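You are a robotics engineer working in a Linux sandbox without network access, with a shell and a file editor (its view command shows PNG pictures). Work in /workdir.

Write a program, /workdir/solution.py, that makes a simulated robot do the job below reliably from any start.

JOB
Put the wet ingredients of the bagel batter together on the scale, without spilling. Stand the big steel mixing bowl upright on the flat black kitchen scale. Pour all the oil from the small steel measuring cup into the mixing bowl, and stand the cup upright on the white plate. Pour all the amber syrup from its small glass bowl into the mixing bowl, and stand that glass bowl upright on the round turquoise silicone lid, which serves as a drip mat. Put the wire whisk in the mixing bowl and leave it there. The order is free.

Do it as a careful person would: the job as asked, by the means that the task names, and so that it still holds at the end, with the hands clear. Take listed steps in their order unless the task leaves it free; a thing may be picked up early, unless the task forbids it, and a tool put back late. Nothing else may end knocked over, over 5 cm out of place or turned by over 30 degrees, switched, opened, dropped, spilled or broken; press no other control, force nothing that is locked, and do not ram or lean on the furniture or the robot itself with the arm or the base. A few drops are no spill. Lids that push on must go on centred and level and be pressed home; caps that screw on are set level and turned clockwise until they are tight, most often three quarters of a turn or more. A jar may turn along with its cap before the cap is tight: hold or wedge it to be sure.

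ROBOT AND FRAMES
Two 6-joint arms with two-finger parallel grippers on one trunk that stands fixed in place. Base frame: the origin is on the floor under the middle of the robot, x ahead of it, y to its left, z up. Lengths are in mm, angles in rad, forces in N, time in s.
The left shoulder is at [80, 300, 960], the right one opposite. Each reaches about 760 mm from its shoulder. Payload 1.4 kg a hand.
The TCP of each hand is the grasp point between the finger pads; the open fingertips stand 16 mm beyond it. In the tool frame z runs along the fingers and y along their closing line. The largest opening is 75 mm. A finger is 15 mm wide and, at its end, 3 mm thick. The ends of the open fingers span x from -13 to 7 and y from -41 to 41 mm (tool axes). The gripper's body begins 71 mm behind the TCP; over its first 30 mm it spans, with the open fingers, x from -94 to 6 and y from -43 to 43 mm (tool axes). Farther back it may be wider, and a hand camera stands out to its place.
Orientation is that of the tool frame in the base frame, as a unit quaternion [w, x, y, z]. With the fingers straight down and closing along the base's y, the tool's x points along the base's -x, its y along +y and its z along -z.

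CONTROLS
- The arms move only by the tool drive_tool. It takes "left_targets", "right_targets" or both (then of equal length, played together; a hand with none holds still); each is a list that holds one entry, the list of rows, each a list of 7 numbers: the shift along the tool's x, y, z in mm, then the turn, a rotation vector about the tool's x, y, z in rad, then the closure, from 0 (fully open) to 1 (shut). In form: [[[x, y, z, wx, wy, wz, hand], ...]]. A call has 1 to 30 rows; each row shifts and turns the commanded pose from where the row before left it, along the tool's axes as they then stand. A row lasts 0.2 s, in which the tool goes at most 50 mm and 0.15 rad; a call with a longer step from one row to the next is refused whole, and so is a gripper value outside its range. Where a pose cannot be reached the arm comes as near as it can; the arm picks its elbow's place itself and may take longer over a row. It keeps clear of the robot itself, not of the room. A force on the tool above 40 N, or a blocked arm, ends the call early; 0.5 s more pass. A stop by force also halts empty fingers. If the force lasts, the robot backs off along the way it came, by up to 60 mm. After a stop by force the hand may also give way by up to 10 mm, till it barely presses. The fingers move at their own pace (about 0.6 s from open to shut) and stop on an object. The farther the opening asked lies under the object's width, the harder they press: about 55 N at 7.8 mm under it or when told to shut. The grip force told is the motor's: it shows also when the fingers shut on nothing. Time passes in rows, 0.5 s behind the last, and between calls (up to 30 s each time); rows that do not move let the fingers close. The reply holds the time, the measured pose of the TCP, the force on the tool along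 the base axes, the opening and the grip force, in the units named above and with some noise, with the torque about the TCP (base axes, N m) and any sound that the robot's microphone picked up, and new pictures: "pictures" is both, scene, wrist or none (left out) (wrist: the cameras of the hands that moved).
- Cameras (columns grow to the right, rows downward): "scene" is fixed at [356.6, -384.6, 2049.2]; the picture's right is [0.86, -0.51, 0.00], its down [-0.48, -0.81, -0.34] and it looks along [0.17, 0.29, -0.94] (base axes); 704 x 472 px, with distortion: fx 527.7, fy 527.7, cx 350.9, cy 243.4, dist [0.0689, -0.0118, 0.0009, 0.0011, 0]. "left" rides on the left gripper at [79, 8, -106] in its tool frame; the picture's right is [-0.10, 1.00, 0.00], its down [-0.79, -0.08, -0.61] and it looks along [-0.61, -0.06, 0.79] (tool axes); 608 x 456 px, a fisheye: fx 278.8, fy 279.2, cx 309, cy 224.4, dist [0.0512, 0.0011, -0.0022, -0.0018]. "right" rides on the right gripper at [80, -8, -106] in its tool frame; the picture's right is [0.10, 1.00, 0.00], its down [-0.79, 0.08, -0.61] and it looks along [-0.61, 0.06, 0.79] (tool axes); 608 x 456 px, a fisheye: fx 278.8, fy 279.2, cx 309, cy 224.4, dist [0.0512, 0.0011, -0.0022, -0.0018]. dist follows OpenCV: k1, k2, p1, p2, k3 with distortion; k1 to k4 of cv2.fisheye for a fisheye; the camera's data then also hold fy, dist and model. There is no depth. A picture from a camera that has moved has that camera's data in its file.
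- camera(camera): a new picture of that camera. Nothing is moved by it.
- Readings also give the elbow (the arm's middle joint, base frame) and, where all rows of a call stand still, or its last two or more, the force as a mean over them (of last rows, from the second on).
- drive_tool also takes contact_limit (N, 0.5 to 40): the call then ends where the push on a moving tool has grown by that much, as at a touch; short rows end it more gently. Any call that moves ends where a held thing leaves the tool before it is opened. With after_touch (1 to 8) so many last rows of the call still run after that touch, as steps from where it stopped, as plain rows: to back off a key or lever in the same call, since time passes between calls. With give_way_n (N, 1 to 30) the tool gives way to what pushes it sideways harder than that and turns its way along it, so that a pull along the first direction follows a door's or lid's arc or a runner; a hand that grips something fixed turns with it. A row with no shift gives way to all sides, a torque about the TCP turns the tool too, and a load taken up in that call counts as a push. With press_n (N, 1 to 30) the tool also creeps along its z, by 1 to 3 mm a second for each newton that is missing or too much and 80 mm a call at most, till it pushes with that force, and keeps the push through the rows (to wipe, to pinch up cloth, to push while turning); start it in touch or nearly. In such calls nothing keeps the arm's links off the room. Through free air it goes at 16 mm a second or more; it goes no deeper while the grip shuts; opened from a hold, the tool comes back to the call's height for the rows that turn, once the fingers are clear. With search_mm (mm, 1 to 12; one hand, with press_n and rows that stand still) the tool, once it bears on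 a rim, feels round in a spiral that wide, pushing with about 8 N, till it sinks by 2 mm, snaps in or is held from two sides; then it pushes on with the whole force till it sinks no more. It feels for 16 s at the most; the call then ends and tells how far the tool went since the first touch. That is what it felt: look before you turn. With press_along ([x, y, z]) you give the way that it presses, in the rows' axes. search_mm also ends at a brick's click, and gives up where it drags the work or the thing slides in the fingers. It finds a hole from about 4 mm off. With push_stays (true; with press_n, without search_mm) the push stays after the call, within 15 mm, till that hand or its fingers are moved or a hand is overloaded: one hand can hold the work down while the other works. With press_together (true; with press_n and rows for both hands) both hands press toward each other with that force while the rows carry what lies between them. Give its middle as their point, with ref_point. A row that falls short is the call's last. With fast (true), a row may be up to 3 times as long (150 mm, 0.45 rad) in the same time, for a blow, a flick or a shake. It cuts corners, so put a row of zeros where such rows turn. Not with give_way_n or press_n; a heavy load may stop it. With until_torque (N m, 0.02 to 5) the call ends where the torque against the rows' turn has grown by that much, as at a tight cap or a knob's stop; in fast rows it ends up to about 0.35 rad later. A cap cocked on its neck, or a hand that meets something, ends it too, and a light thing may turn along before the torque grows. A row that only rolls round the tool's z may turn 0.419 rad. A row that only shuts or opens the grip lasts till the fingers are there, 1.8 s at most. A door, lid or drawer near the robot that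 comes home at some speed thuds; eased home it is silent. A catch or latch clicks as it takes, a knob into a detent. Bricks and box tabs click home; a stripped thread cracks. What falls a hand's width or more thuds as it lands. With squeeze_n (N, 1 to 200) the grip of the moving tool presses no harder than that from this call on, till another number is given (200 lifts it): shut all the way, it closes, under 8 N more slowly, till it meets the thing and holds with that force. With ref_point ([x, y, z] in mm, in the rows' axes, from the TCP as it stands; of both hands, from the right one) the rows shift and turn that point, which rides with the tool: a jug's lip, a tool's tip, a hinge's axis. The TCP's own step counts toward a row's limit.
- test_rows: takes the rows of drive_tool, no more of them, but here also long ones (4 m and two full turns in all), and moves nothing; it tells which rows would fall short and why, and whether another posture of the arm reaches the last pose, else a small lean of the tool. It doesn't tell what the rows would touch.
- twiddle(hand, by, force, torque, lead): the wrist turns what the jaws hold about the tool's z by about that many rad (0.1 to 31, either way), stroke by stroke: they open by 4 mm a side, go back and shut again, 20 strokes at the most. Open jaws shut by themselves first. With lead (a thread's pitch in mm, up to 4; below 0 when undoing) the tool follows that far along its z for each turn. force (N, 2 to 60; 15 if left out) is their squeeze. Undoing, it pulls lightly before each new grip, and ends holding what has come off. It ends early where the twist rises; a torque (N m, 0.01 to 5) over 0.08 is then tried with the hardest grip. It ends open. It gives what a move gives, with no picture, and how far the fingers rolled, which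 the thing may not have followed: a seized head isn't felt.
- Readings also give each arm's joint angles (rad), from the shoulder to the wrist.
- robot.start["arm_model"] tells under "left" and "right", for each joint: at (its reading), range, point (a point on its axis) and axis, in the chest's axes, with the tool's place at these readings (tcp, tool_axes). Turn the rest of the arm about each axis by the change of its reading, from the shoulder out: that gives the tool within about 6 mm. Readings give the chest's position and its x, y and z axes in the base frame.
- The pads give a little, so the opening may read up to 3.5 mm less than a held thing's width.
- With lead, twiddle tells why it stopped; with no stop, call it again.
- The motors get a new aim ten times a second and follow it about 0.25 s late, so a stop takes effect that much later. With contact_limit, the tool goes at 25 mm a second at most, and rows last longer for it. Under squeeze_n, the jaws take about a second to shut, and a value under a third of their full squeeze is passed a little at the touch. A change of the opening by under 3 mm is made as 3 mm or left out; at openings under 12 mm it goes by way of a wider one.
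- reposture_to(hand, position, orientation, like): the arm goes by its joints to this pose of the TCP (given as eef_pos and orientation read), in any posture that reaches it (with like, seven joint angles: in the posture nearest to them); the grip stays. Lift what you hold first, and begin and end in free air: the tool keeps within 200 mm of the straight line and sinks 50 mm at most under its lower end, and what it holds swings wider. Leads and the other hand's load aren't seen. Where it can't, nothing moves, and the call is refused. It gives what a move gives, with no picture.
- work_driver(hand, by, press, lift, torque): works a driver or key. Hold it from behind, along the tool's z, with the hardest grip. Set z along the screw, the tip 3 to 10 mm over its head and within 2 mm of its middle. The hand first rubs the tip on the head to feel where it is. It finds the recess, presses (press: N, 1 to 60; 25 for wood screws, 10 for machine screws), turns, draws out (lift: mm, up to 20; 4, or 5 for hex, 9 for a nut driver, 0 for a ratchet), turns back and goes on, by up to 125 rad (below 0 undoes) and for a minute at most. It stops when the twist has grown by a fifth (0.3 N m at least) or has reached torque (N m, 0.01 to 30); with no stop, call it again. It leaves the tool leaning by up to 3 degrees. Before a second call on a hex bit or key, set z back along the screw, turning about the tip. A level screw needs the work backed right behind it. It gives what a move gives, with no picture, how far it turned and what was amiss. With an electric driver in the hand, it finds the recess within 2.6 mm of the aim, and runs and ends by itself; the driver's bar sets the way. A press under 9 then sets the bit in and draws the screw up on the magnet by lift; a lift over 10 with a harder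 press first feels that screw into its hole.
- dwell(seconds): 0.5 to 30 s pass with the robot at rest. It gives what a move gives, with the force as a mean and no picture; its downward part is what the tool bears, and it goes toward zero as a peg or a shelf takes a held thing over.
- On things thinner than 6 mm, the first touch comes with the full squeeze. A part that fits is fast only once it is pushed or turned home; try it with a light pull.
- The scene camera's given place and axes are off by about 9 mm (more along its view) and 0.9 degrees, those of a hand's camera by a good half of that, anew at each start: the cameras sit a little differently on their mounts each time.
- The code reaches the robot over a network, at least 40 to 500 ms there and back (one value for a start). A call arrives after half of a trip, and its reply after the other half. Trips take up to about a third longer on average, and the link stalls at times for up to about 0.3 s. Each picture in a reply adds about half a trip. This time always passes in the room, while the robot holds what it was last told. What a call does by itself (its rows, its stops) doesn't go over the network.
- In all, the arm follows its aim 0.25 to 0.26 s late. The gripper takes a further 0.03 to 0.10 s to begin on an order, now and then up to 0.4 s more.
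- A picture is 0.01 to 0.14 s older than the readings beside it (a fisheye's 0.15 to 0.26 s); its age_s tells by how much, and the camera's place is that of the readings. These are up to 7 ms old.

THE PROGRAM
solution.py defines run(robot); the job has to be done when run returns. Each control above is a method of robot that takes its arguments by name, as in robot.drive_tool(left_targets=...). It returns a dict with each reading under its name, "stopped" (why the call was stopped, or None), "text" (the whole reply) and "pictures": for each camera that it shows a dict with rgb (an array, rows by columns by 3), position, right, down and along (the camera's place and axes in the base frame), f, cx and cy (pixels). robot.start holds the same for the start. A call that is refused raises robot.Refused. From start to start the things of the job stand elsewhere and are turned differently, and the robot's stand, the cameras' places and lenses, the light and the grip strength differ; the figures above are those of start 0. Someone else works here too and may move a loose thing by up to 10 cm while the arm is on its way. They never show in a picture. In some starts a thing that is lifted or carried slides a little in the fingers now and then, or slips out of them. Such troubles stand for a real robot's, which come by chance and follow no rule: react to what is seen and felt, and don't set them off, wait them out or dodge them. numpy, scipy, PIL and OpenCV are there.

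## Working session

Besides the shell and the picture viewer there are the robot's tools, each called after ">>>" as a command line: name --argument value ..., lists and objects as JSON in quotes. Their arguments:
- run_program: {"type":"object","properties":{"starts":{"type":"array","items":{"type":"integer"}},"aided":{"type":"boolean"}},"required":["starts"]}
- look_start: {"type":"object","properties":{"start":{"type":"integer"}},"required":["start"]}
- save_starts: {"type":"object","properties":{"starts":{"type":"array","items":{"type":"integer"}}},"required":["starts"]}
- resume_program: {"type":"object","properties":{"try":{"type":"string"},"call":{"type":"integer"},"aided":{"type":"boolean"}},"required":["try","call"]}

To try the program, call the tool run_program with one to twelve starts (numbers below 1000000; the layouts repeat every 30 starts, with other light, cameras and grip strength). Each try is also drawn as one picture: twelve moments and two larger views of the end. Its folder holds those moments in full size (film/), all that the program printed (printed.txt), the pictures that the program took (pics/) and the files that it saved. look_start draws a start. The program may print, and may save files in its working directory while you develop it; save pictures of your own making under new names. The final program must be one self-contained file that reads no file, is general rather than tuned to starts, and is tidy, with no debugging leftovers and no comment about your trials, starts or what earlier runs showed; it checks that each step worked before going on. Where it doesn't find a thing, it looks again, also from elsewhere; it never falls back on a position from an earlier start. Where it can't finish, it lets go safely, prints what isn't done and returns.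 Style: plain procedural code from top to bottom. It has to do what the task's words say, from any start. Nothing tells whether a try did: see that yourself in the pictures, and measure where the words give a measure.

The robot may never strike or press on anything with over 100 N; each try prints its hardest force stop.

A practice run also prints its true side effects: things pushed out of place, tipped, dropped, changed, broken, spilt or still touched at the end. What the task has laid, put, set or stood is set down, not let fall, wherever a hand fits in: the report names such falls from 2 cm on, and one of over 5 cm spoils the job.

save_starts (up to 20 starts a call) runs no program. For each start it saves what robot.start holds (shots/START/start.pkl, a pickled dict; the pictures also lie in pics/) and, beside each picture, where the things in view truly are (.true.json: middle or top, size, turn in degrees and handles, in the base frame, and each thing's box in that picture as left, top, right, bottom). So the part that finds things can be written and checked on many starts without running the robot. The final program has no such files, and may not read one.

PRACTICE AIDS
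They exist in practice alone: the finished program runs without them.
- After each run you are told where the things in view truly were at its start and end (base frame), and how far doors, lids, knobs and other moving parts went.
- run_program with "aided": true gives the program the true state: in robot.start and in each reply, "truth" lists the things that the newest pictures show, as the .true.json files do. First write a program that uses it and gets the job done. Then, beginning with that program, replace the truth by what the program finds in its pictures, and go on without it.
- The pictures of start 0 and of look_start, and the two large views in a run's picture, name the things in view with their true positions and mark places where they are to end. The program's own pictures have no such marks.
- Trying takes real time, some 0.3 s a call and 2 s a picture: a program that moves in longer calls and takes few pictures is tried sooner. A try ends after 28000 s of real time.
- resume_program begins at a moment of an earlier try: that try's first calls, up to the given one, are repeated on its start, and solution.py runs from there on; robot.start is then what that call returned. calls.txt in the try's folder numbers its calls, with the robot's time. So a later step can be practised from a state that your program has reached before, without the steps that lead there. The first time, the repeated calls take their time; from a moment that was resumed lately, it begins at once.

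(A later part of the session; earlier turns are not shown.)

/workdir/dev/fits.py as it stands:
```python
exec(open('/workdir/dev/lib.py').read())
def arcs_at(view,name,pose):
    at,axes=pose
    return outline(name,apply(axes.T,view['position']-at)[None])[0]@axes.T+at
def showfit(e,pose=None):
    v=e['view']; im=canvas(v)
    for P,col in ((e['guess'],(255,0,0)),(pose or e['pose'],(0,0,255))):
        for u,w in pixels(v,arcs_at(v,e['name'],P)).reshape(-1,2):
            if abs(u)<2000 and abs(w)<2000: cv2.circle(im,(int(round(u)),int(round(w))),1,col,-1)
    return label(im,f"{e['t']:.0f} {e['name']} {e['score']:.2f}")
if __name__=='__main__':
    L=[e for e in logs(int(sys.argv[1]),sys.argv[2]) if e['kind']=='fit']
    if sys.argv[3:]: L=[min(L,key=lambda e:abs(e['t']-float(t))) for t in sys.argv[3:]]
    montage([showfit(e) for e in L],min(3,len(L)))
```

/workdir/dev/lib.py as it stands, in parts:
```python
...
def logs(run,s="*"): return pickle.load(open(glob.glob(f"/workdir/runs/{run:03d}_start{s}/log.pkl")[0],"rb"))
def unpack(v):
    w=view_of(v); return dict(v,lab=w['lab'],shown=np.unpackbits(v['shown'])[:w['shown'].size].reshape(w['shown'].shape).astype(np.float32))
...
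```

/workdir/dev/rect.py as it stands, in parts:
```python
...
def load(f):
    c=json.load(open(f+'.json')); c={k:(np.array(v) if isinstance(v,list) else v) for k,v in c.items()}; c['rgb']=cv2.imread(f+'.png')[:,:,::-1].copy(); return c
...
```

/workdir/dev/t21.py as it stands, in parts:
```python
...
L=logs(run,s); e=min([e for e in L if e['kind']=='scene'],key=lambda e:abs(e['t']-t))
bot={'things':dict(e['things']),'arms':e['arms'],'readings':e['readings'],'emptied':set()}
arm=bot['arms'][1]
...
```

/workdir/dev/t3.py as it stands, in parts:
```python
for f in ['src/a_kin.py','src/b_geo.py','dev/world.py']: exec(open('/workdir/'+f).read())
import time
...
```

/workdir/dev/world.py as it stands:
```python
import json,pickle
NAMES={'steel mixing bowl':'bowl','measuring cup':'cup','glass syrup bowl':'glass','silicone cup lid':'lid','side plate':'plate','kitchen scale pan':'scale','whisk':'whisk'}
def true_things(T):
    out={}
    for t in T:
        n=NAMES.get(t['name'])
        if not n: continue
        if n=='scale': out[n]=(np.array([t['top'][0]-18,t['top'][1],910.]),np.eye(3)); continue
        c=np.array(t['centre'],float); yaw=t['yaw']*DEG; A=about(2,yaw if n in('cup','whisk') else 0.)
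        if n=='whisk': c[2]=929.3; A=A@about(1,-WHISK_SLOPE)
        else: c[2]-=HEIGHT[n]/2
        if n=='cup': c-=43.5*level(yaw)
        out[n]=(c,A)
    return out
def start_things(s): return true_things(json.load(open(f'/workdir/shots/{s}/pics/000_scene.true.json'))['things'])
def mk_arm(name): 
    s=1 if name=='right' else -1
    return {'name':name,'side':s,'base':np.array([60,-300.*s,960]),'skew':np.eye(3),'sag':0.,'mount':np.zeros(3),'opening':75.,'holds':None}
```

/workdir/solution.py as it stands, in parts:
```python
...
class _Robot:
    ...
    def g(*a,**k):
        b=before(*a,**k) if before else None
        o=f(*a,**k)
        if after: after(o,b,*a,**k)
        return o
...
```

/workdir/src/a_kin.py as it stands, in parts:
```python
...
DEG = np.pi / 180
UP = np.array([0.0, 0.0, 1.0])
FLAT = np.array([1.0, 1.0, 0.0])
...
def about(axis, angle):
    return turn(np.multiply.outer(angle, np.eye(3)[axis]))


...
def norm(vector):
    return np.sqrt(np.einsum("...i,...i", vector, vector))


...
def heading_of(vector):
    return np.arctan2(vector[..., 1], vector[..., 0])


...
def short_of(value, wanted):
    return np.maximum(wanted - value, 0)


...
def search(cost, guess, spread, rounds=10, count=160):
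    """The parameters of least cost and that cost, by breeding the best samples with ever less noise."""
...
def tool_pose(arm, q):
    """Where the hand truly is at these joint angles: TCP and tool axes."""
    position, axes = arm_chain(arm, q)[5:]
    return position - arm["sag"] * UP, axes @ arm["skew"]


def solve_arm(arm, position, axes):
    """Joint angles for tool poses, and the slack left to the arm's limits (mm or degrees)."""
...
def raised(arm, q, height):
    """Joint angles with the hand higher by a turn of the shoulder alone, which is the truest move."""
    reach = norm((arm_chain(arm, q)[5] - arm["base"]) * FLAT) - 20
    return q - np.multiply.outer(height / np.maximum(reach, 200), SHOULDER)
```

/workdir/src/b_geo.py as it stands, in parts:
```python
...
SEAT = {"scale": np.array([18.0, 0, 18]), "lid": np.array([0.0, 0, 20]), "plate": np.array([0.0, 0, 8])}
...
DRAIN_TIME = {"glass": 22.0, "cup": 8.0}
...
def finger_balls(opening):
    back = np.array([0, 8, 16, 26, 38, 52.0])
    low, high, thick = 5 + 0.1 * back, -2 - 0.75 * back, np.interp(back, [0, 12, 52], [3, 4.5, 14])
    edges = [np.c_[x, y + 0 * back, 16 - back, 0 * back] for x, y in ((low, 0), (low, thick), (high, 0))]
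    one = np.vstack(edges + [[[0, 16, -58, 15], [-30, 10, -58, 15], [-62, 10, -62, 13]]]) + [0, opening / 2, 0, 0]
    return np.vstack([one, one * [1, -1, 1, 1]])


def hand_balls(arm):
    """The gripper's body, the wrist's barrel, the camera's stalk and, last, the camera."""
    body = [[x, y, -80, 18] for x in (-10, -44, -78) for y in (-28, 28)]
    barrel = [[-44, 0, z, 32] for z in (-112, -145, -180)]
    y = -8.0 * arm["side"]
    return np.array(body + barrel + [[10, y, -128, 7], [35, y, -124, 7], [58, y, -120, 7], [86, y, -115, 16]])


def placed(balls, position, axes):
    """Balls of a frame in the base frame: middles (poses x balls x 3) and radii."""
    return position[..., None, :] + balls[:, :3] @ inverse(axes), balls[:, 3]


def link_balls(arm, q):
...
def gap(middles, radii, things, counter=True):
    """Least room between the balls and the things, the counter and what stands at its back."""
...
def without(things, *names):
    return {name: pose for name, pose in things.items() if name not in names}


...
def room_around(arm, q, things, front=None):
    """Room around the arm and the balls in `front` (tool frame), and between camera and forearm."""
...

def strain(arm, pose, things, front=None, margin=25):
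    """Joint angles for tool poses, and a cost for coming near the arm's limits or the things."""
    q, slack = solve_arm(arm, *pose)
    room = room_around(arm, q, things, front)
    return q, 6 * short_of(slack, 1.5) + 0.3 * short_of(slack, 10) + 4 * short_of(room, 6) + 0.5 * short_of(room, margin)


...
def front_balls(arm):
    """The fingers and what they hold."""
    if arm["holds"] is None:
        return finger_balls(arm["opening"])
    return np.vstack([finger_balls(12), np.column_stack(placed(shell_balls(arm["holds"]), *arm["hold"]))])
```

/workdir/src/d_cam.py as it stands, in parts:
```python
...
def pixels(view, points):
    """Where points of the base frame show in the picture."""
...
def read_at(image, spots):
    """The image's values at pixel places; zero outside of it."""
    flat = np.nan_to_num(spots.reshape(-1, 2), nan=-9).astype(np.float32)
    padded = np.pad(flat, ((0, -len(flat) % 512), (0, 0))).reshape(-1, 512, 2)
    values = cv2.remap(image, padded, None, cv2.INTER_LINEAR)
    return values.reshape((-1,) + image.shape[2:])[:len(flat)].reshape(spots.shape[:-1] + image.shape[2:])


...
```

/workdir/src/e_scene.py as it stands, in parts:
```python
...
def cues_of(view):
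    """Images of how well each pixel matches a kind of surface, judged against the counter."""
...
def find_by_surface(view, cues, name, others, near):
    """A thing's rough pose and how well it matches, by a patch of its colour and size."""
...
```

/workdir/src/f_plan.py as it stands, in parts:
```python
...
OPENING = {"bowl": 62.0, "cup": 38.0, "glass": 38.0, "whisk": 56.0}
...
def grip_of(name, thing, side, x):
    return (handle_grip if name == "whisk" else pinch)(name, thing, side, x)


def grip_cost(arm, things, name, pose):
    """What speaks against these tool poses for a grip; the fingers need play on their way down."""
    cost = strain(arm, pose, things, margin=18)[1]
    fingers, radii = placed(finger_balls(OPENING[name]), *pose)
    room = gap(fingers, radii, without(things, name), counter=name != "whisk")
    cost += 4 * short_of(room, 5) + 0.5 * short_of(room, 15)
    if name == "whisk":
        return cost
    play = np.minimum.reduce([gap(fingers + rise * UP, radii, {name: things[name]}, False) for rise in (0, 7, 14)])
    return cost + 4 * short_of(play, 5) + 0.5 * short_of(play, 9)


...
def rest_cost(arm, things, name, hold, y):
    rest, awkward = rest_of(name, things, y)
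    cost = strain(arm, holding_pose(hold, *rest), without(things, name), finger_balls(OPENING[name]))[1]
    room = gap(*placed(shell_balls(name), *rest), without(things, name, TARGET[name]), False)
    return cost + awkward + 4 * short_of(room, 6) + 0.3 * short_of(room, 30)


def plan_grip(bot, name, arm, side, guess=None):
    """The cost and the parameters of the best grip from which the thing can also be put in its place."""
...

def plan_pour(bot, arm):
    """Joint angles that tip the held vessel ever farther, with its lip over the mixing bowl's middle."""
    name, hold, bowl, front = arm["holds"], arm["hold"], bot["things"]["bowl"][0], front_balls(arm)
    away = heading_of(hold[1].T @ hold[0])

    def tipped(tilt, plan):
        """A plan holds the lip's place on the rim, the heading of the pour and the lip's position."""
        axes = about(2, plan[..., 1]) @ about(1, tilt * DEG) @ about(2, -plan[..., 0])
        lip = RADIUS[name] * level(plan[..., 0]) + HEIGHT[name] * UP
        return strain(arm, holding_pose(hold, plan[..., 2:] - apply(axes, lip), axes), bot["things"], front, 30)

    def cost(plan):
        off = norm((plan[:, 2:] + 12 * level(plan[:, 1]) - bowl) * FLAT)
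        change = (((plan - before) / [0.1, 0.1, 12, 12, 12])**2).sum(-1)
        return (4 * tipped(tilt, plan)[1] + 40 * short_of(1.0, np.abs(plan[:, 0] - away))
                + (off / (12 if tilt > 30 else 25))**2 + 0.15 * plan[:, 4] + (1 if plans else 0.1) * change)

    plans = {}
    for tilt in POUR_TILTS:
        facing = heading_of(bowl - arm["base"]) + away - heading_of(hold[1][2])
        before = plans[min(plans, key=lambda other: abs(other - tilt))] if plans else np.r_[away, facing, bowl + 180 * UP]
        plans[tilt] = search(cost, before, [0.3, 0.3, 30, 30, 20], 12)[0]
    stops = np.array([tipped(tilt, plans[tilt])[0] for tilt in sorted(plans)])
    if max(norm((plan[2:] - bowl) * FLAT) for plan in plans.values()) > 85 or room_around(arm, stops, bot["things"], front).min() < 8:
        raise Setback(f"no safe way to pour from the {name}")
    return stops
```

View /workdir/dev/m0.png

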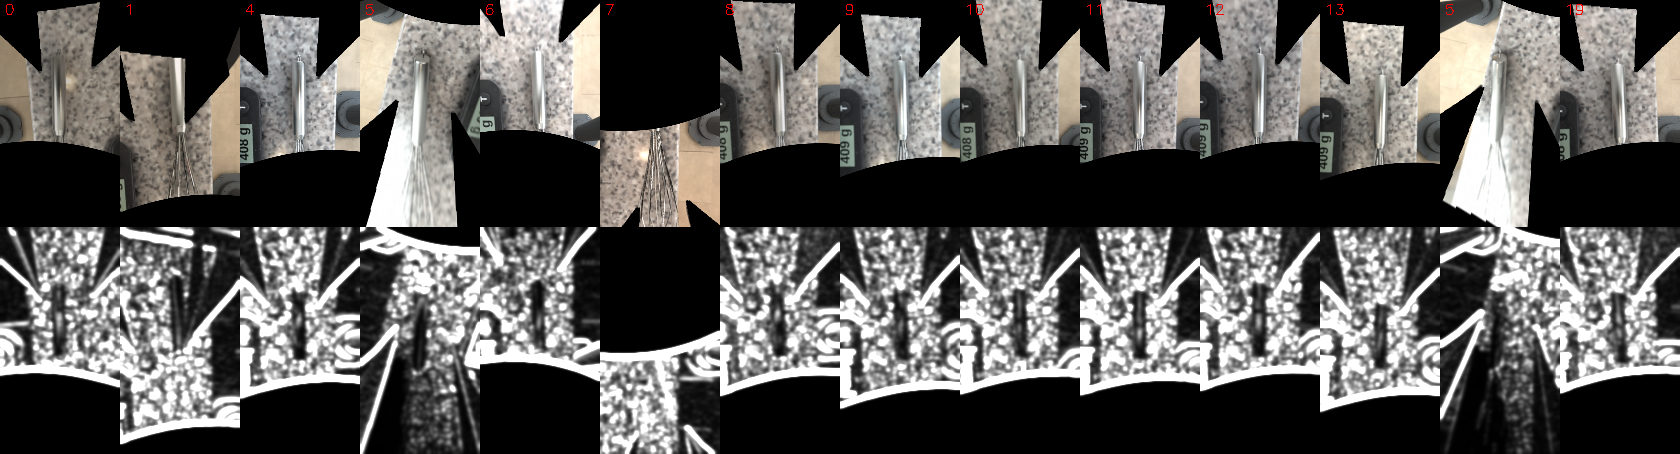

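```bash
cd /workdir; cat > dev/t24.py <<'E'
exec(open('/workdir/dev/lib.py').read())
V=pickle.load(open('/workdir/dev/whisk_views.pkl','rb'))
def find_handle(view,guess,cell=1.5):
    best=(-9,)
    steps=np.arange(-190,190,cell); g=np.stack(np.meshgrid(steps,steps[30:-30],[0.],indexing='ij'),-1)[:,:,0]
    n=lambda mm:int(round(mm/cell))|1
    for yaw in np.arange(-24,25,2)*DEG:
        axes=about(2,yaw)@guess[1]; mid=guess[0]+guess[1]@[-76,0,0]
        P=mid+g@axes.T+5*UP; sp=pixels(view,P)
        free=np.float32(read_at(view['shown'],sp)>0.99); L=read_at(view['lab'],sp)
        L=np.log(L[...,0]+10)
        ok=cv2.erode(free,np.ones((3,3)))
        al=np.abs(cv2.Sobel(L,-1,0,1)); cr=np.abs(cv2.Sobel(L,-1,1,0))
        al=cv2.blur(al,(3,5)); cr=cv2.blur(cr,(3,5)); ok=cv2.erode(ok,np.ones((5,3)))
        streak=ok*(cr-al)/(cr+al+C0)
        inside=cv2.blur(streak,(n(17),n(108)))
        wide=cv2.blur(streak,(n(9),n(108))); k=int(round(19/cell))
        side=np.maximum(np.roll(wide,k,1),np.roll(wide,-k,1))
        e=cv2.blur(streak,(n(17),n(20))); k=int(round(70/cell))
        ends=np.roll(e,k,0)
        sc=inside-SW*np.maximum(side,0)-EW*ends
        i,j=np.unravel_index(sc.argmax(),sc.shape)
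        if sc[i,j]>best[0]:
            m=sc.copy(); m[max(i-40,0):i+40,max(j-12,0):j+12]=-9
            best=(sc[i,j],(P[i,j]-5*UP+axes@[76,0,0],axes),m.max())
    return best
C0,SW,EW=map(float,sys.argv[1:4])
for s,e,things in V:
    v=unpack(e['view']); T=e['truth']['whisk']; g=e['guess']
    if s==7: g=(g[0],about(2,np.pi)@g[1]) if (g[1][:,0]@T[1][:,0]<0) else g
    t=time.time(); m,p,m2=find_handle(v,g); t=time.time()-t
    hp=lambda p:((p[0]+p[1]@[-106,0,0]-T[0]-T[1]@[-106,0,0])@T[1])[:2].round()
    print(s,f"h{e['pivot'][2]-929:.0f} m {m:.2f} second {m2:.2f} e {hp(p)} {(heading_of(T[1].T@p[1][:,0]))/DEG:.0f} | fit {e['score']:.2f} e {hp(e['pose'])} {t:.2f}s")
E
python3 dev/t24.py 0.1 0.5 0.2
```

```text
0 h113 m 0.67 second 0.33 e [ 1. -8.] 1 | fit 0.52 e [ 0. -3.] 0.21s
0 h48 m 0.66 second 0.27 e [ 1. -7.] 3 | fit 0.41 e [ 1. -1.] 0.20s
1 h113 m 0.72 second 0.29 e [2. 1.] 2 | fit 0.46 e [ 2. -2.] 0.20s
1 h52 m 0.57 second 0.32 e [-3. -6.] 1 | fit 0.34 e [76. -9.] 0.17s
4 h110 m 0.68 second 0.43 e [ 6. -1.] -1 | fit 0.50 e [ 5. -5.] 0.14s
4 h46 m 0.66 second 0.43 e [ 9. -0.] 0 | fit 0.53 e [ 7. -4.] 0.13s
5 h111 m 0.70 second 0.30 e [0. 1.] -4 | fit 0.48 e [-4.  3.] 0.13s
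5 h48 m 0.61 second 0.33 e [ 6. -1.] -4 | fit 0.46 e [3. 1.] 0.13s
6 h113 m 0.65 second 0.28 e [-9. -3.] 2 | fit 0.46 e [-7. -6.] 0.13s
6 h53 m 0.69 second 0.56 e [-116.  142.] -1 | fit 0.51 e [-3. -5.] 0.14s
7 h113 m 0.68 second 0.40 e [-5. -3.] 1 | fit 0.29 e [170.  32.] 0.13s
7 h108 m 0.66 second 0.34 e [-9. -5.] 2 | fit 0.38 e [166.   9.] 0.13s
7 h51 m 0.70 second 0.31 e [144. 142.] -2 | fit 0.38 e [168.  19.] 0.15s
8 h113 m 0.65 second 0.38 e [-7. -4.] 0 | fit 0.47 e [-2. -7.] 0.14s
8 h50 m 0.65 second 0.34 e [-3. -4.] 3 | fit 0.51 e [-5. -6.] 0.14s
9 h110 m 0.67 second 0.44 e [10.  3.] 2 | fit 0.49 e [10.  0.] 0.16s
9 h52 m 0.62 second 0.47 e [7. 2.] 1 | fit 0.50 e [ 7. -1.] 0.20s
10 h110 m 0.66 second 0.34 e [8. 2.] 1 | fit 0.46 e [ 4. -1.] 0.14s
10 h50 m 0.62 second 0.35 e [2. 3.] -1 | fit 0.40 e [ 3. -2.] 0.13s
11 h110 m 0.68 second 0.37 e [6. 3.] -1 | fit 0.48 e [ 9. -1.] 0.14s
11 h47 m 0.62 second 0.38 e [6. 1.] -0 | fit 0.42 e [10. -3.] 0.14s
12 h115 m 0.70 second 0.35 e [-2.  2.] -2 | fit 0.49 e [-6. -3.] 0.13s
12 h52 m 0.65 second 0.33 e [-1.  1.] -2 | fit 0.50 e [-4. -4.] 0.13s
13 h110 m 0.67 second 0.46 e [29.  3.] -2 | fit 0.45 e [23. -1.] 0.13s
13 h52 m 0.60 second 0.42 e [19.  5.] -4 | fit 0.40 e [20. -1.] 0.14s
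5 h88 m 0.46 second 0.33 e [40.  8.] -9 | fit 0.50 e [-9. 14.] 0.13s
5 h50 m 0.60 second 0.49 e [ 4. -1.] -1 | fit 0.33 e [-10.  12.] 0.13s
19 h100 m 0.64 second 0.44 e [15. -3.] 2 | fit 0.49 e [17. -7.] 0.13s
19 h51 m 0.61 second 0.33 e [10. -2.] 2 | fit 0.51 e [12. -5.] 0.14s
```

```bash
cd /workdir; cat > dev/t25.py <<'E'
exec(open('/workdir/dev/lib.py').read())
import collections
R=collections.defaultdict(list)
for s in (0,1,4,5,6,7,8,9,10,11,12,13):
    L=logs(14,s); things={}
    for e in L:
        if e['kind']=='scene': things=e['things']; continue
        n=e['name']
        if n=='whisk' or e['pivot'] is None or e['spread'][0]<5: continue
        v=unpack(e['view']); c=cues_of(v)
        p,m=find_by_surface(v,c,n,without(things,n),e['guess'][0])
        R[n,e['spread'][0]].append(f"{m:.2f}/{norm((p[0]-e['pose'][0])*FLAT):.0f}/{e['score']:.2f}")
for k,v in R.items(): print(k,' '.join(v))
E
python3 dev/t25.py; python3 dev/fits.py 14 13 202.2 203.8; cp dev/m0.png dev/m1.png; python3 - <<'E'
import cv2,numpy as np,glob
a=cv2.imread('/workdir/dev/m1.png')
f=sorted(glob.glob('/workdir/runs/014_start13/pics/*_scene.png'))[-1]
b=cv2.imread(f)
cv2.imwrite('/workdir/dev/m0.png',np.hstack([a,cv2.resize(b,(680,456))]))
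E
```

```text
('bowl', 16) 0.78/5/0.55 0.79/12/0.55 0.59/4/0.59 0.76/2/0.57 0.88/3/0.52 0.72/19/0.53 0.51/16/0.54 0.53/26/0.50 0.86/6/0.55 0.73/9/0.52 0.83/4/0.56 0.58/15/0.54 0.77/2/0.57
('glass', 16) 0.90/13/0.64 0.61/4/0.53 0.81/3/0.68 0.85/2/0.67 0.18/3/0.60 0.39/8/0.64 0.79/4/0.61 0.75/5/0.66 0.77/9/0.67 0.86/8/0.70 0.15/11/0.60 1.00/28/0.63
('glass', 6) 0.00/47/0.38 0.00/206/0.34 0.00/215/0.44 0.00/65/0.46 0.00/60/0.47 0.00/222/0.43 0.00/221/0.40 0.00/46/0.42 0.00/230/0.44 0.00/157/0.40 0.00/227/0.44 0.00/48/0.42
('lid', 16) 0.99/12/0.57 0.98/24/0.57 1.00/12/0.57 1.00/19/0.57 1.00/9/0.59 1.00/13/0.62 1.00/14/0.56 0.99/9/0.55 1.00/8/0.57 1.00/17/0.57 1.00/11/0.56 0.98/5/0.53
('cup', 16) 0.42/145/0.46 0.19/140/0.47 0.33/122/0.46 0.39/112/0.47 0.23/32/0.46 0.23/161/0.42 0.64/161/0.45 0.47/199/0.50 0.15/20/0.43 0.33/147/0.50 0.10/19/0.47 0.47/121/0.47 0.41/118/0.48 0.57/165/0.48
('cup', 6) 0.00/215/0.41 0.00/79/0.43 0.02/223/0.43 0.33/126/0.44 0.05/216/0.40 0.27/159/0.48 0.36/163/0.44 0.61/165/0.50 0.01/215/0.39 0.01/216/0.43 0.00/23/0.43 0.23/146/0.43 0.22/159/0.43 0.71/158/0.46
('plate', 16) 0.86/2/0.61 0.76/6/0.58 0.92/8/0.63 0.69/11/0.53 0.88/16/0.59 0.84/4/0.59 0.90/5/0.64 0.92/3/0.61 0.73/16/0.51 0.89/8/0.62 0.90/2/0.65 0.74/12/0.57 0.82/3/0.62
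```

View /workdir/dev/m0.png

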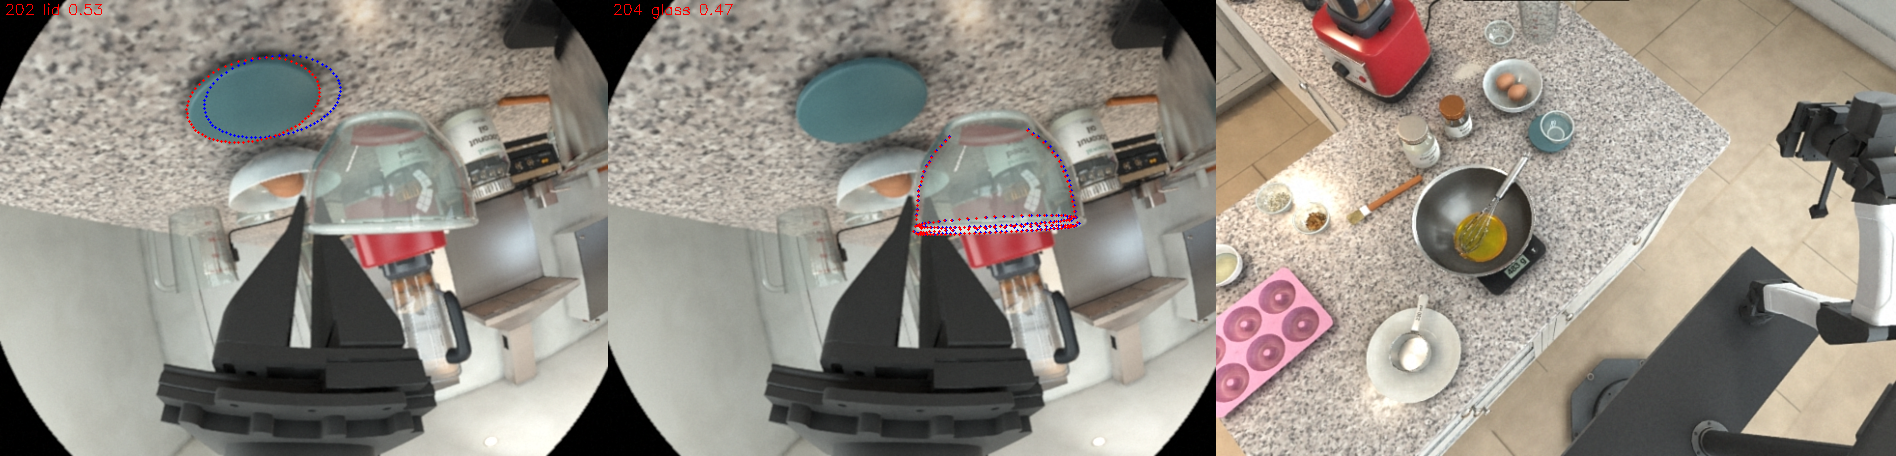

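```bash
cd /workdir; python3 - <<'E'
def sub(f,a,b):
    s=open(f).read(); assert a in s,(f,a); open(f,'w').write(s.replace(a,b))
sub('src/b_geo.py','''def strain(arm, pose, things, front=None, margin=25):
    """Joint angles for tool poses, and a cost for coming near the arm's limits or the things."""
    q, slack = solve_arm(arm, *pose)
    room = room_around(arm, q, things, front)
''','''def strain(arm, pose, things, front=None, margin=25, rises=()):
    """Joint angles for tool poses, and a cost for coming near the arm's limits or the things, there or higher up."""
    q, slack = solve_arm(arm, *pose)
    room = room_around(arm, np.stack([raised(arm, q, rise) for rise in (0, *rises)]), things, front).min(0)
''')
sub('src/f_plan.py','cost = strain(arm, pose, things, margin=18)[1]','cost = strain(arm, pose, things, margin=24, rises=(35, 70))[1]')
sub('src/f_plan.py','without(things, name), finger_balls(OPENING[name]))[1]','without(things, name), finger_balls(OPENING[name]), rises=(40, 80))[1]')
E
cat > dev/t26.py <<'E'
exec(open('/workdir/dev/lib.py').read())
name=sys.argv[1]; off=np.array([float(sys.argv[2]),float(sys.argv[3]),0])
for s in map(int,sys.argv[4:]):
    T=start_things(s); bot={'things':T,'arms':[mk_arm('left'),mk_arm('right')]}
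    if name!='bowl': T['bowl']=(T['scale'][0]+SEAT['scale']+off,np.eye(3))
    out=f"{s} y0 {T['scale'][0][1]:.0f} rel {(T[name][0]-T['scale'][0]*[0,1,0])[:2].round()}"
    for arm in bot['arms']:
      for side in (1,-1):
        c,x=plan_grip(bot,name,arm,side)
        if c>150: continue
        pose,hold,_=grip_of(name,T[name],side,x); q,sl=solve_arm(arm,*pose)
        room=room_around(arm,np.stack([raised(arm,q,r) for r in (0,20,40,60)]),T).min()
        p=''
        if name in DRAIN_TIME:
            a=dict(arm,holds=name,hold=hold); b={'things':without(T,name)}
            try:
                st=plan_pour(b,a); p=f"pour ok {room_around(a,st,b['things'],front_balls(a)).min():.0f}/{solve_arm(a,*tool_pose(a,st))[1].min():.0f}"
            except Setback: p='pour NO'
        out+=f" | {arm['name'][0]}{side:+d} c{c:.0f} {(x[:4]/DEG).round()} room {room:.0f} sl {sl:.0f} {p}"
    print(out,flush=True)
E
ls shots | sort -n | tr '\n' ' '; (python3 dev/t26.py glass 0 0 0 1 2 4 5 6 7 8 9 10 11 12 13 14 > /tmp/a.txt &  python3 dev/t26.py glass 0 0 15 16 17 18 19 20 21 22 23 24 25 26 27 28 29 > /tmp/b.txt; wait); cat /tmp/a.txt /tmp/b.txt | sed 's/\. */ /g; s/\[ */[/g'
```

```text
0 1 2 4 5 6 7 8 9 10 11 12 13 14 15 16 17 18 19 20 21 22 23 24 25 26 27 28 29 30 31 32 34 35 36 37 38 39 0 y0 -60 rel [777 -155 ] | r+1 c10 [66 34 18 7 ] room 21 sl 3 pour ok 30/2 | r-1 c34 [-5 34 30 -11 ] room 8 sl 3 pour ok 30/7
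1 y0 -160 rel [796 -97 ] | r+1 c59 [67 26 19 21 ] room -0 sl 2 pour ok 30/12
2 y0 -160 rel [775 -123 ] | r+1 c14 [80 30 12 0 ] room 9 sl 2 pour ok 30/10 | r-1 c144 [-58 32 1 -17 ] room -14 sl 4 pour ok 30/10
4 y0 40 rel [788 -146 ] | r+1 c24 [69 31 29 5 ] room 11 sl 2 pour ok 30/3 | r-1 c37 [-5 34 38 -5 ] room 7 sl 2 pour ok 30/2
5 y0 40 rel [802 -144 ] | r+1 c34 [63 29 34 12 ] room 6 sl 2 pour ok 30/4 | r-1 c53 [-7 35 46 0 ] room 7 sl 2 pour ok 30/1
6 y0 90 rel [712 -156 ] | r+1 c1 [85 35 8 -2 ] room 25 sl 10 pour ok 30/9 | r-1 c7 [-10 32 16 -2 ] room 21 sl 9 pour ok 30/2
7 y0 -60 rel [801 -159 ] | r+1 c20 [60 31 24 9 ] room 12 sl 2 pour ok 30/9 | r-1 c43 [-19 34 41 7 ] room 5 sl 4 pour ok 30/5
8 y0 40 rel [736 -153 ] | r+1 c3 [75 35 12 1 ] room 24 sl 10 pour ok 30/2 | r-1 c15 [-9 35 21 -5 ] room 9 sl 10 pour ok 30/3
9 y0 40 rel [799 -127 ] | r+1 c43 [67 30 40 13 ] room 8 sl 2 pour ok 30/2 | r-1 c70 [-6 26 48 -2 ] room 7 sl 1 pour ok 30/6
10 y0 -160 rel [808 -123 ] | r+1 c53 [63 27 35 18 ] room 3 sl 2 pour ok 30/10
11 y0 -60 rel [796 -111 ] | r+1 c34 [71 28 32 15 ] room 6 sl 2 pour ok 30/10 | r-1 c99 [6 28 52 -7 ] room 6 sl 2 pour ok 30/10
12 y0 -60 rel [714 -163 ] | r+1 c1 [96 36 1 -4 ] room 27 sl 22 pour ok 30/4 | r-1 c8 [-26 29 6 2 ] room 13 sl 10 pour ok 30/9
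13 y0 40 rel [717 -150 ] | r+1 c1 [93 35 4 -3 ] room 25 sl 11 pour ok 30/6 | r-1 c11 [-17 28 10 -1 ] room 10 sl 11 pour ok 30/5
14 y0 -60 rel [723 -197 ] | r+1 c1 [79 35 1 -4 ] room 26 sl 26 pour ok 30/4 | r-1 c1 [-38 34 4 2 ] room 24 sl 11 pour ok 30/7
15 y0 40 rel [725 -159 ] | r+1 c1 [86 35 6 -3 ] room 24 sl 10 pour ok 30/2 | r-1 c12 [-9 36 18 -6 ] room 12 sl 10 pour ok 30/2
16 y0 90 rel [700 -180 ] | r+1 c1 [79 35 0 -5 ] room 24 sl 13 pour ok 30/9 | r-1 c1 [-26 34 6 3 ] room 24 sl 11 pour ok 30/3
17 y0 40 rel [751 -147 ] | r+1 c7 [77 35 16 1 ] room 23 sl 2 pour ok 30/2 | r-1 c24 [0 36 28 -9 ] room 11 sl 6 pour ok 30/2
18 y0 -10 rel [732 -159 ] | r+1 c1 [88 35 4 -4 ] room 24 sl 10 pour ok 30/2 | r-1 c13 [-26 27 4 -5 ] room 8 sl 11 pour ok 30/8
19 y0 -60 rel [705 -146 ] | r+1 c1 [103 35 1 -4 ] room 25 sl 25 pour ok 30/5 | r-1 c11 [-4 34 15 -8 ] room 12 sl 11 pour ok 30/6
20 y0 140 rel [713 -157 ] | r+1 c5 [79 35 15 4 ] room 24 sl 8 pour ok 30/2 | r-1 c8 [-8 32 21 -3 ] room 24 sl 10 pour ok 30/9
21 y0 40 rel [740 -149 ] | r+1 c4 [78 35 14 -0 ] room 24 sl 8 pour ok 30/2 | r-1 c19 [-8 36 26 -0 ] room 9 sl 8 pour ok 30/2
22 y0 40 rel [739 -154 ] | r+1 c3 [76 35 14 1 ] room 24 sl 10 pour ok 30/2 | r-1 c13 [-17 29 19 0 ] room 12 sl 10 pour ok 30/4
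23 y0 40 rel [802 -152 ] | r+1 c31 [63 29 33 7 ] room 7 sl 2 pour ok 30/3 | r-1 c36 [-10 27 38 -8 ] room 9 sl 2 pour ok 30/6
24 y0 -60 rel [791 -87 ] | r+1 c65 [73 25 23 18 ] room -2 sl 2 pour ok 30/10
25 y0 -60 rel [724 -160 ] | r+1 c1 [88 35 1 -4 ] room 24 sl 21 pour ok 30/3 | r-1 c9 [-16 30 12 -3 ] room 15 sl 10 pour ok 30/9
26 y0 -160 rel [786 -103 ] | r+1 c28 [71 28 20 17 ] room 5 sl 2 pour ok 30/10
27 y0 -60 rel [714 -163 ] | r+1 c1 [92 35 2 -5 ] room 24 sl 29 pour ok 30/5 | r-1 c5 [-11 32 15 -4 ] room 23 sl 10 pour ok 30/8
28 y0 40 rel [743 -151 ] | r+1 c4 [73 35 14 3 ] room 24 sl 8 pour ok 30/2 | r-1 c14 [-12 29 24 -1 ] room 14 sl 10 pour ok 30/4
29 y0 40 rel [763 -146 ] | r+1 c11 [69 34 19 7 ] room 20 sl 2 pour ok 30/7 | r-1 c27 [-3 34 31 -7 ] room 8 sl 6 pour ok 30/2
```

```bash
cd /workdir; sed -i "s/if name!='bowl': T/if name!='bowl' and off[0]<99: T/" dev/t26.py; (python3 dev/t26.py glass 100 0 1 2 4 5 7 9 10 11 23 24 26 > /tmp/a.txt &  python3 dev/t26.py glass -15 14 1 2 4 5 7 9 10 11 23 24 26 > /tmp/b.txt; wait); cat /tmp/a.txt /tmp/b.txt | sed 's/\. */ /g; s/\[ */[/g'
```

```text
1 y0 -160 rel [796 -97 ] | r+1 c35 [63 28 19 19 ] room 6 sl 2 pour ok 30/11 | r-1 c20 [-55 28 21 -4 ] room 14 sl 8 pour ok 30/10
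2 y0 -160 rel [775 -123 ] | r+1 c21 [71 32 14 1 ] room 15 sl 6 pour ok 30/9 | r-1 c17 [-66 32 15 -1 ] room 21 sl 9 pour ok 30/10
4 y0 40 rel [788 -146 ] | r+1 c70 [52 28 23 15 ] room -3 sl 1 pour ok 30/10 | r-1 c61 [-44 31 34 -11 ] room 4 sl 1 pour ok 30/10
5 y0 40 rel [802 -144 ] | r+1 c51 [40 36 37 20 ] room 10 sl 4 pour ok 30/8 | r-1 c50 [-38 24 31 -14 ] room 6 sl 1 pour ok 30/14
7 y0 -60 rel [801 -159 ] | r+1 c32 [50 28 20 10 ] room 6 sl 2 pour ok 30/11 | r-1 c30 [-52 31 25 -7 ] room 16 sl 2 pour ok 30/10
9 y0 40 rel [799 -127 ] | r+1 c100 [45 34 44 -2 ] room -4 sl 2 pour ok 30/9 | r-1 c84 [-26 34 39 -19 ] room 0 sl 2 pour ok 30/8
10 y0 -160 rel [808 -123 ] | r+1 c47 [53 28 22 19 ] room 6 sl 2 pour ok 30/10 | r-1 c31 [-51 32 27 -5 ] room 23 sl 2 pour ok 30/10
11 y0 -60 rel [796 -111 ] | r+1 c34 [59 28 19 17 ] room 6 sl 2 pour ok 30/11 | r-1 c30 [-37 32 26 -10 ] room 23 sl 3 pour ok 30/9
23 y0 40 rel [802 -152 ] | r+1 c77 [35 38 44 1 ] room 4 sl 1 pour ok 29/6 | r-1 c61 [-29 32 35 -21 ] room 6 sl 0 pour ok 30/10
24 y0 -60 rel [791 -87 ] | r+1 c39 [58 38 31 4 ] room 7 sl 2 pour ok 30/4 | r-1 c26 [-35 32 26 -5 ] room 23 sl 2 pour ok 30/9
26 y0 -160 rel [786 -103 ] | r+1 c41 [70 29 14 8 ] room 7 sl 3 pour ok 30/11 | r-1 c19 [-52 32 23 5 ] room 23 sl 10 pour ok 30/10
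1 y0 -160 rel [796 -97 ] | r+1 c34 [63 27 18 22 ] room 5 sl 2 pour ok 30/11 | r-1 c143 [-79 19 22 -6 ] room -19 sl 2 pour ok 30/12
2 y0 -160 rel [775 -123 ] | r+1 c11 [74 31 12 3 ] room 14 sl 2 pour ok 30/10 | r-1 c64 [-33 27 -9 -27 ] room -1 sl 1 pour ok 30/12
4 y0 40 rel [788 -146 ] | r+1 c23 [60 30 26 10 ] room 11 sl 2 pour ok 30/2 | r-1 c39 [-16 33 37 -1 ] room 6 sl 6 pour ok 30/2
5 y0 40 rel [802 -144 ] | r+1 c32 [60 30 34 7 ] room 8 sl 2 pour ok 30/4 | r-1 c50 [-9 34 40 -10 ] room 5 sl 4 pour ok 30/2
7 y0 -60 rel [801 -159 ] | r+1 c18 [59 32 25 3 ] room 14 sl 2 pour ok 30/8 | r-1 c26 [-36 27 13 -22 ] room 6 sl 2 pour ok 30/10
9 y0 40 rel [799 -127 ] | r+1 c36 [69 30 37 5 ] room 7 sl 2 pour ok 30/4 | r-1 c49 [-14 28 45 3 ] room 6 sl 2 pour ok 30/6
10 y0 -160 rel [808 -123 ] | r+1 c31 [66 29 32 8 ] room 7 sl 2 pour ok 30/10 | r-1 c88 [-39 20 16 -10 ] room -14 sl 1 pour ok 30/12
11 y0 -60 rel [796 -111 ] | r+1 c26 [65 29 24 14 ] room 7 sl 2 pour ok 30/10 | r-1 c59 [-10 27 49 6 ] room 6 sl 2 pour ok 30/10
23 y0 40 rel [802 -152 ] | r+1 c30 [58 31 34 7 ] room 11 sl 1 pour ok 30/3 | r-1 c31 [-17 27 33 -10 ] room 10 sl 2 pour ok 30/5
24 y0 -60 rel [791 -87 ] | r+1 c39 [68 28 28 21 ] room 6 sl 1 pour ok 30/10
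26 y0 -160 rel [786 -103 ] | r+1 c20 [70 29 17 13 ] room 8 sl 2 pour ok 30/10 | r-1 c126 [-61 23 -16 -10 ] room -20 sl 2 pour ok 30/10
```

```bash
cd /workdir; cat > dev/t27.py <<'E'
exec(open('/workdir/dev/lib.py').read())
off=np.array([float(sys.argv[1]),float(sys.argv[2]),0]); W=float(sys.argv[3])
_gc=grip_cost
def grip_cost(arm,things,name,pose):
    q=solve_arm(arm,*pose)[0]; Q=np.stack([raised(arm,q,r) for r in (0,35,70)])
    B={'bowl':things['bowl']}
    r=np.minimum(gap(*placed(hand_balls(arm),*tool_pose(arm,Q)),B,False),gap(*link_balls(arm,Q),B,False)).min(0)
    return _gc(arm,things,name,pose)+W*short_of(r,16)
for s in map(int,sys.argv[4:]):
    T=start_things(s); arm=mk_arm('right'); bot={'things':T}
    if off[0]<99: T['bowl']=(T['scale'][0]+SEAT['scale']+off,np.eye(3))
    out=f"{s} rel {(T['glass'][0]-T['scale'][0]*[0,1,0])[:2].round()}"
    for side in (1,-1):
        c,x=plan_grip(bot,'glass',arm,side)
        if c>150: continue
        pose,hold,_=grip_of('glass',T['glass'],side,x); q,sl=solve_arm(arm,*pose); Q=np.stack([raised(arm,q,r) for r in (0,20,40,60)])
        h,hr=placed(hand_balls(arm),*tool_pose(arm,Q)); l,lr=link_balls(arm,Q); B={'bowl':T['bowl']}; O=without(T,'bowl')
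        out+=f" | {side:+d} c{c:.0f} {(x[:4]/DEG).round()} bowl: cam {gap(h[:,-4:],hr[-4:],B,False).min():.0f} body {gap(h[:,:-4],hr[:-4],B,False).min():.0f} links {gap(l,lr,B,False).min():.0f}; rest: cam {gap(h[:,-4:],hr[-4:],O).min():.0f} body {gap(h[:,:-4],hr[:-4],O).min():.0f}"
    print(out,flush=True)
E
(python3 dev/t27.py 100 0 4 1 2 4 5 7 9 10 11 23 24 26 > /tmp/a.txt &  python3 dev/t27.py -15 14 4 1 2 4 5 7 9 10 11 23 24 26 > /tmp/b.txt; wait); cat /tmp/a.txt /tmp/b.txt | sed 's/\. */ /g; s/\[ */[/g'
```

```text
1 rel [796 -97 ] | +1 c34 [64 29 21 17 ] bowl: cam 184 body 42 links 30; rest: cam 6 body 50 | -1 c20 [-54 28 20 -1 ] bowl: cam 87 body 168 links 60; rest: cam 14 body 39
2 rel [775 -123 ] | +1 c21 [73 31 12 -1 ] bowl: cam 39 body 22 links 40; rest: cam 14 body 43 | -1 c17 [-68 32 13 2 ] bowl: cam 24 body 49 links 51; rest: cam 21 body 44
4 rel [788 -146 ] | +1 c139 [49 27 19 22 ] bowl: cam 23 body -2 links 18; rest: cam 4 body 50 | -1 c148 [-45 30 39 -11 ] bowl: cam 12 body 6 links 6; rest: cam 32 body 42
5 rel [802 -144 ] | +1 c51 [36 41 42 8 ] bowl: cam 184 body 42 links 17; rest: cam 8 body 41 | -1 c45 [-21 37 39 -12 ] bowl: cam 67 body 40 links 17; rest: cam 17 body 42
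7 rel [801 -159 ] | +1 c52 [39 28 18 20 ] bowl: cam 45 body 12 links 25; rest: cam 6 body 50 | -1 c33 [-52 33 29 -3 ] bowl: cam 21 body 17 links 20; rest: cam 23 body 44
9 rel [799 -127 ] | +1 c135 [22 39 45 15 ] bowl: cam 73 body 3 links 3; rest: cam 3 body 36
10 rel [808 -123 ] | +1 c64 [54 36 33 -4 ] bowl: cam 71 body 18 links 24; rest: cam 6 body 52 | -1 c33 [-52 32 27 -4 ] bowl: cam 40 body 43 links 34; rest: cam 22 body 34
11 rel [796 -111 ] | +1 c54 [49 36 32 4 ] bowl: cam 66 body 17 links 28; rest: cam 7 body 54 | -1 c32 [-49 32 28 0 ] bowl: cam 38 body 31 links 23; rest: cam 23 body 33
23 rel [802 -152 ] | +1 c149 [40 25 27 21 ] bowl: cam 52 body -1 links 8; rest: cam -1 body 45 | -1 c97 [-25 34 37 -23 ] bowl: cam 16 body 8 links 7; rest: cam 27 body 44
24 rel [791 -87 ] | +1 c40 [49 38 31 6 ] bowl: cam 73 body 24 links 30; rest: cam 8 body 53 | -1 c26 [-42 32 27 -2 ] bowl: cam 42 body 37 links 29; rest: cam 24 body 35
26 rel [786 -103 ] | +1 c36 [73 30 19 4 ] bowl: cam 184 body 76 links 62; rest: cam 8 body 46 | -1 c19 [-52 32 23 5 ] bowl: cam 184 body 168 links 158; rest: cam 23 body 40
1 rel [796 -97 ] | +1 c61 [66 25 16 24 ] bowl: cam 19 body 15 links 31; rest: cam -0 body 49 | -1 c142 [3 28 59 -5 ] bowl: cam 184 body 10 links 67; rest: cam 5 body 18
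2 rel [775 -123 ] | +1 c12 [69 33 15 9 ] bowl: cam 19 body 26 links 54; rest: cam 17 body 49 | -1 c104 [-15 28 -11 -47 ] bowl: cam 66 body 6 links 59; rest: cam 6 body 51
4 rel [788 -146 ] | +1 c23 [63 30 27 9 ] bowl: cam 21 body 53 links 71; rest: cam 11 body 50 | -1 c46 [2 37 37 -15 ] bowl: cam 184 body 16 links 158; rest: cam 15 body 47
5 rel [802 -144 ] | +1 c32 [62 30 35 8 ] bowl: cam 20 body 62 links 74; rest: cam 8 body 42 | -1 c47 [-9 35 43 -1 ] bowl: cam 184 body 16 links 158; rest: cam 8 body 36
7 rel [801 -159 ] | +1 c19 [60 33 27 3 ] bowl: cam 19 body 58 links 70; rest: cam 16 body 39 | -1 c41 [-22 32 37 3 ] bowl: cam 184 body 17 links 158; rest: cam 7 body 44
9 rel [799 -127 ] | +1 c38 [66 29 37 13 ] bowl: cam 20 body 56 links 78; rest: cam 7 body 39 | -1 c52 [5 39 48 -6 ] bowl: cam 184 body 18 links 158; rest: cam 14 body 32
10 rel [808 -123 ] | +1 c45 [63 28 35 16 ] bowl: cam 19 body 51 links 57; rest: cam 5 body 26
11 rel [796 -111 ] | +1 c32 [74 29 31 10 ] bowl: cam 20 body 44 links 66; rest: cam 7 body 45 | -1 c63 [11 42 52 -3 ] bowl: cam 184 body 20 links 158; rest: cam 16 body 28
23 rel [802 -152 ] | +1 c30 [59 30 33 9 ] bowl: cam 20 body 64 links 74; rest: cam 10 body 45 | -1 c33 [-19 29 39 -1 ] bowl: cam 184 body 14 links 158; rest: cam 17 body 36
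24 rel [791 -87 ] | +1 c62 [61 30 37 32 ] bowl: cam 19 body 34 links 72; rest: cam 6 body 37
26 rel [786 -103 ] | +1 c26 [74 28 19 12 ] bowl: cam 19 body 23 links 42; rest: cam 6 body 47 | -1 c91 [19 29 52 -22 ] bowl: cam 184 body 19 links 78; rest: cam 17 body 18
```

```bash
cd /workdir; grep -B12 -A1 "SETBACK" runs/014_start10/printed.txt | cut -c1-210 | tail -9; cat > dev/t28.py <<'E'
exec(open('/workdir/dev/lib.py').read())
L=logs(14,10); txt=open('/workdir/runs/014_start10/printed.txt').read()
import re
t=float(re.search(r'\[ *([0-9.]+)\] POUR left',txt)[1])
e=min([e for e in L if e['kind']=='scene'],key=lambda e:abs(e['t']-t))
bot={'things':dict(e['things']),'arms':e['arms'],'readings':e['readings']}; arm=e['arms'][0]
src=open('/workdir/src/f_plan.py').read(); src=src[src.index('def plan_pour'):].replace("    if max(norm(","    for k in sorted(plans): print(k,plans[k][:2]/DEG,away/DEG,plans[k][2:]-bowl,room_around(arm,tipped(k,plans[k])[0],bot['things'],front),solve_arm(arm,*tool_pose(arm,tipped(k,plans[k])[0]))[1],tipped(k,plans[k])[1])\n    if max(norm(")
exec(src)
print(bot['things']['bowl'][0])
try: plan_pour(bot,arm)
except Setback as x: print(x)
E
python3 dev/t28.py;  python3 dev/t26.py cup -15 14 0 1 2 4 6 10 20 26 | sed 's/\. */ /g; s/\[ */[/g'
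```

```text
[261.6]   settle 1 calls, off [ 0.   1.1 -3.4] 0.4 deg
[262.7]   sight cup True 0.43 shift [5. 8. 0.] skew [-0.8 -2.1  1.9] sag -1.7 err [2. 6. 0.]
[265.8]   settle 1 calls, off [ 0.3  1.5 -0. ] 0.8 deg
[271.8]   lower 4 calls, left -0.6 lag 6.3
[278.2]   hold cup 0.52 width 5.2 change [1. 1. 1.] [-0. -4.  0.] err before [5. 3. 2.] after [6. 4. 1.] tilt 2->3 {'yaw': -6.0, 'tilt': 3, 'foot_top_z': [957.0, 1015.0]}
[278.2] POUR left call 98
[278.2]   find radi bowl match 0.71 edge 0.66 at [ 641. -143.  928.] err [-2.  8.  0.] moved [ 0. -0.  0.]
SETBACK no safe way to pour from the cup
[278.2] PUT left call 99
[ 641.  -142.4  928. ]
18 [-154.7 -171.3] -97.87321706217973 [-79.9  39.2 122. ] 19.21818033732302 1.5988769211736553 7.91124675498636
38 [-148.9 -165.3] -97.87321706217973 [-32.6  27.6 120.3] 29.94842416091926 9.563699813012477 0.15667797563657615
58 [-139.8 -163. ] -97.87321706217973 [-18.7  31.1 127.9] 29.623797474419348 31.261628776633415 0.18810126279032602
78 [-129.6 -162.3] -97.87321706217973 [ -4.1  28.  134.1] 29.949251899796955 38.54627082909377 0.025374050101522272
98 [-121.8 -163.5] -97.87321706217973 [ -0.4  17.7 148.6] 30.03138724274737 38.299226620976384 0.0
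118 [-114.2 -164.3] -97.87321706217973 [ -0.3  12.9 180.7] 29.958152210191578 18.37479833555289 0.020923894904210982
no safe way to pour from the cup
0 y0 -60 rel [688 220 ] | l+1 c3 [41 37 1 -2 ] room 26 sl 21 pour ok 30/2 | l-1 c3 [-100 37 1 3 ] room 34 sl 28 pour ok 30/2
1 y0 -160 rel [688 220 ] | l+1 c8 [40 40 7 1 ] room 22 sl 5 pour ok 29/2 | l-1 c8 [-87 40 6 -1 ] room 21 sl 2 pour ok 30/2 | r+1 c85 [67 25 1 25 ] room -1 sl 2 pour ok 30/2 | r-1 c25 [-48 26 11 0 ] room 6 sl 2 pour ok 30/10
2 y0 -160 rel [688 220 ] | l+1 c3 [58 35 -0 -4 ] room 25 sl 12 pour ok 30/7 | l-1 c3 [-98 36 1 2 ] room 28 sl 11 pour ok 30/2 | r+1 c88 [92 23 -2 6 ] room -7 sl 1 pour ok 30/7 | r-1 c27 [-50 25 14 0 ] room 6 sl 3 pour ok 30/10
4 y0 40 rel [688 220 ] | l+1 c3 [46 40 1 -2 ] room 24 sl 16 pour ok 30/2 | l-1 c3 [-63 37 1 3 ] room 33 sl 39 pour ok 30/2
6 y0 90 rel [688 220 ] | l+1 c4 [48 41 1 -1 ] room 24 sl 14 pour ok 29/3 | l-1 c3 [-65 37 1 2 ] room 34 sl 44 pour ok 30/2
10 y0 -160 rel [688 220 ] | l+1 c4 [38 34 3 -4 ] room 24 sl 9 pour ok 30/7 | l-1 c3 [-88 35 1 3 ] room 28 sl 10 pour ok 30/2 | r+1 c79 [86 23 3 7 ] room -4 sl 1 pour ok 30/1 | r-1 c26 [-49 26 14 -1 ] room 7 sl 2 pour ok 30/10
20 y0 140 rel [688 220 ] | l+1 c4 [53 41 0 -0 ] room 24 sl 10 pour ok 30/2 | l-1 c3 [-55 37 1 2 ] room 30 sl 39 pour ok 30/3
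26 y0 -160 rel [688 220 ] | l+1 c8 [36 40 8 2 ] room 23 sl 5 pour ok 30/2 | l-1 c4 [-77 34 4 2 ] room 24 sl 11 pour ok 30/4 | r+1 c84 [85 23 3 6 ] room -5 sl 1 pour ok 30/2 | r-1 c26 [-47 26 11 -3 ] room 6 sl 2 pour ok 30/10
```

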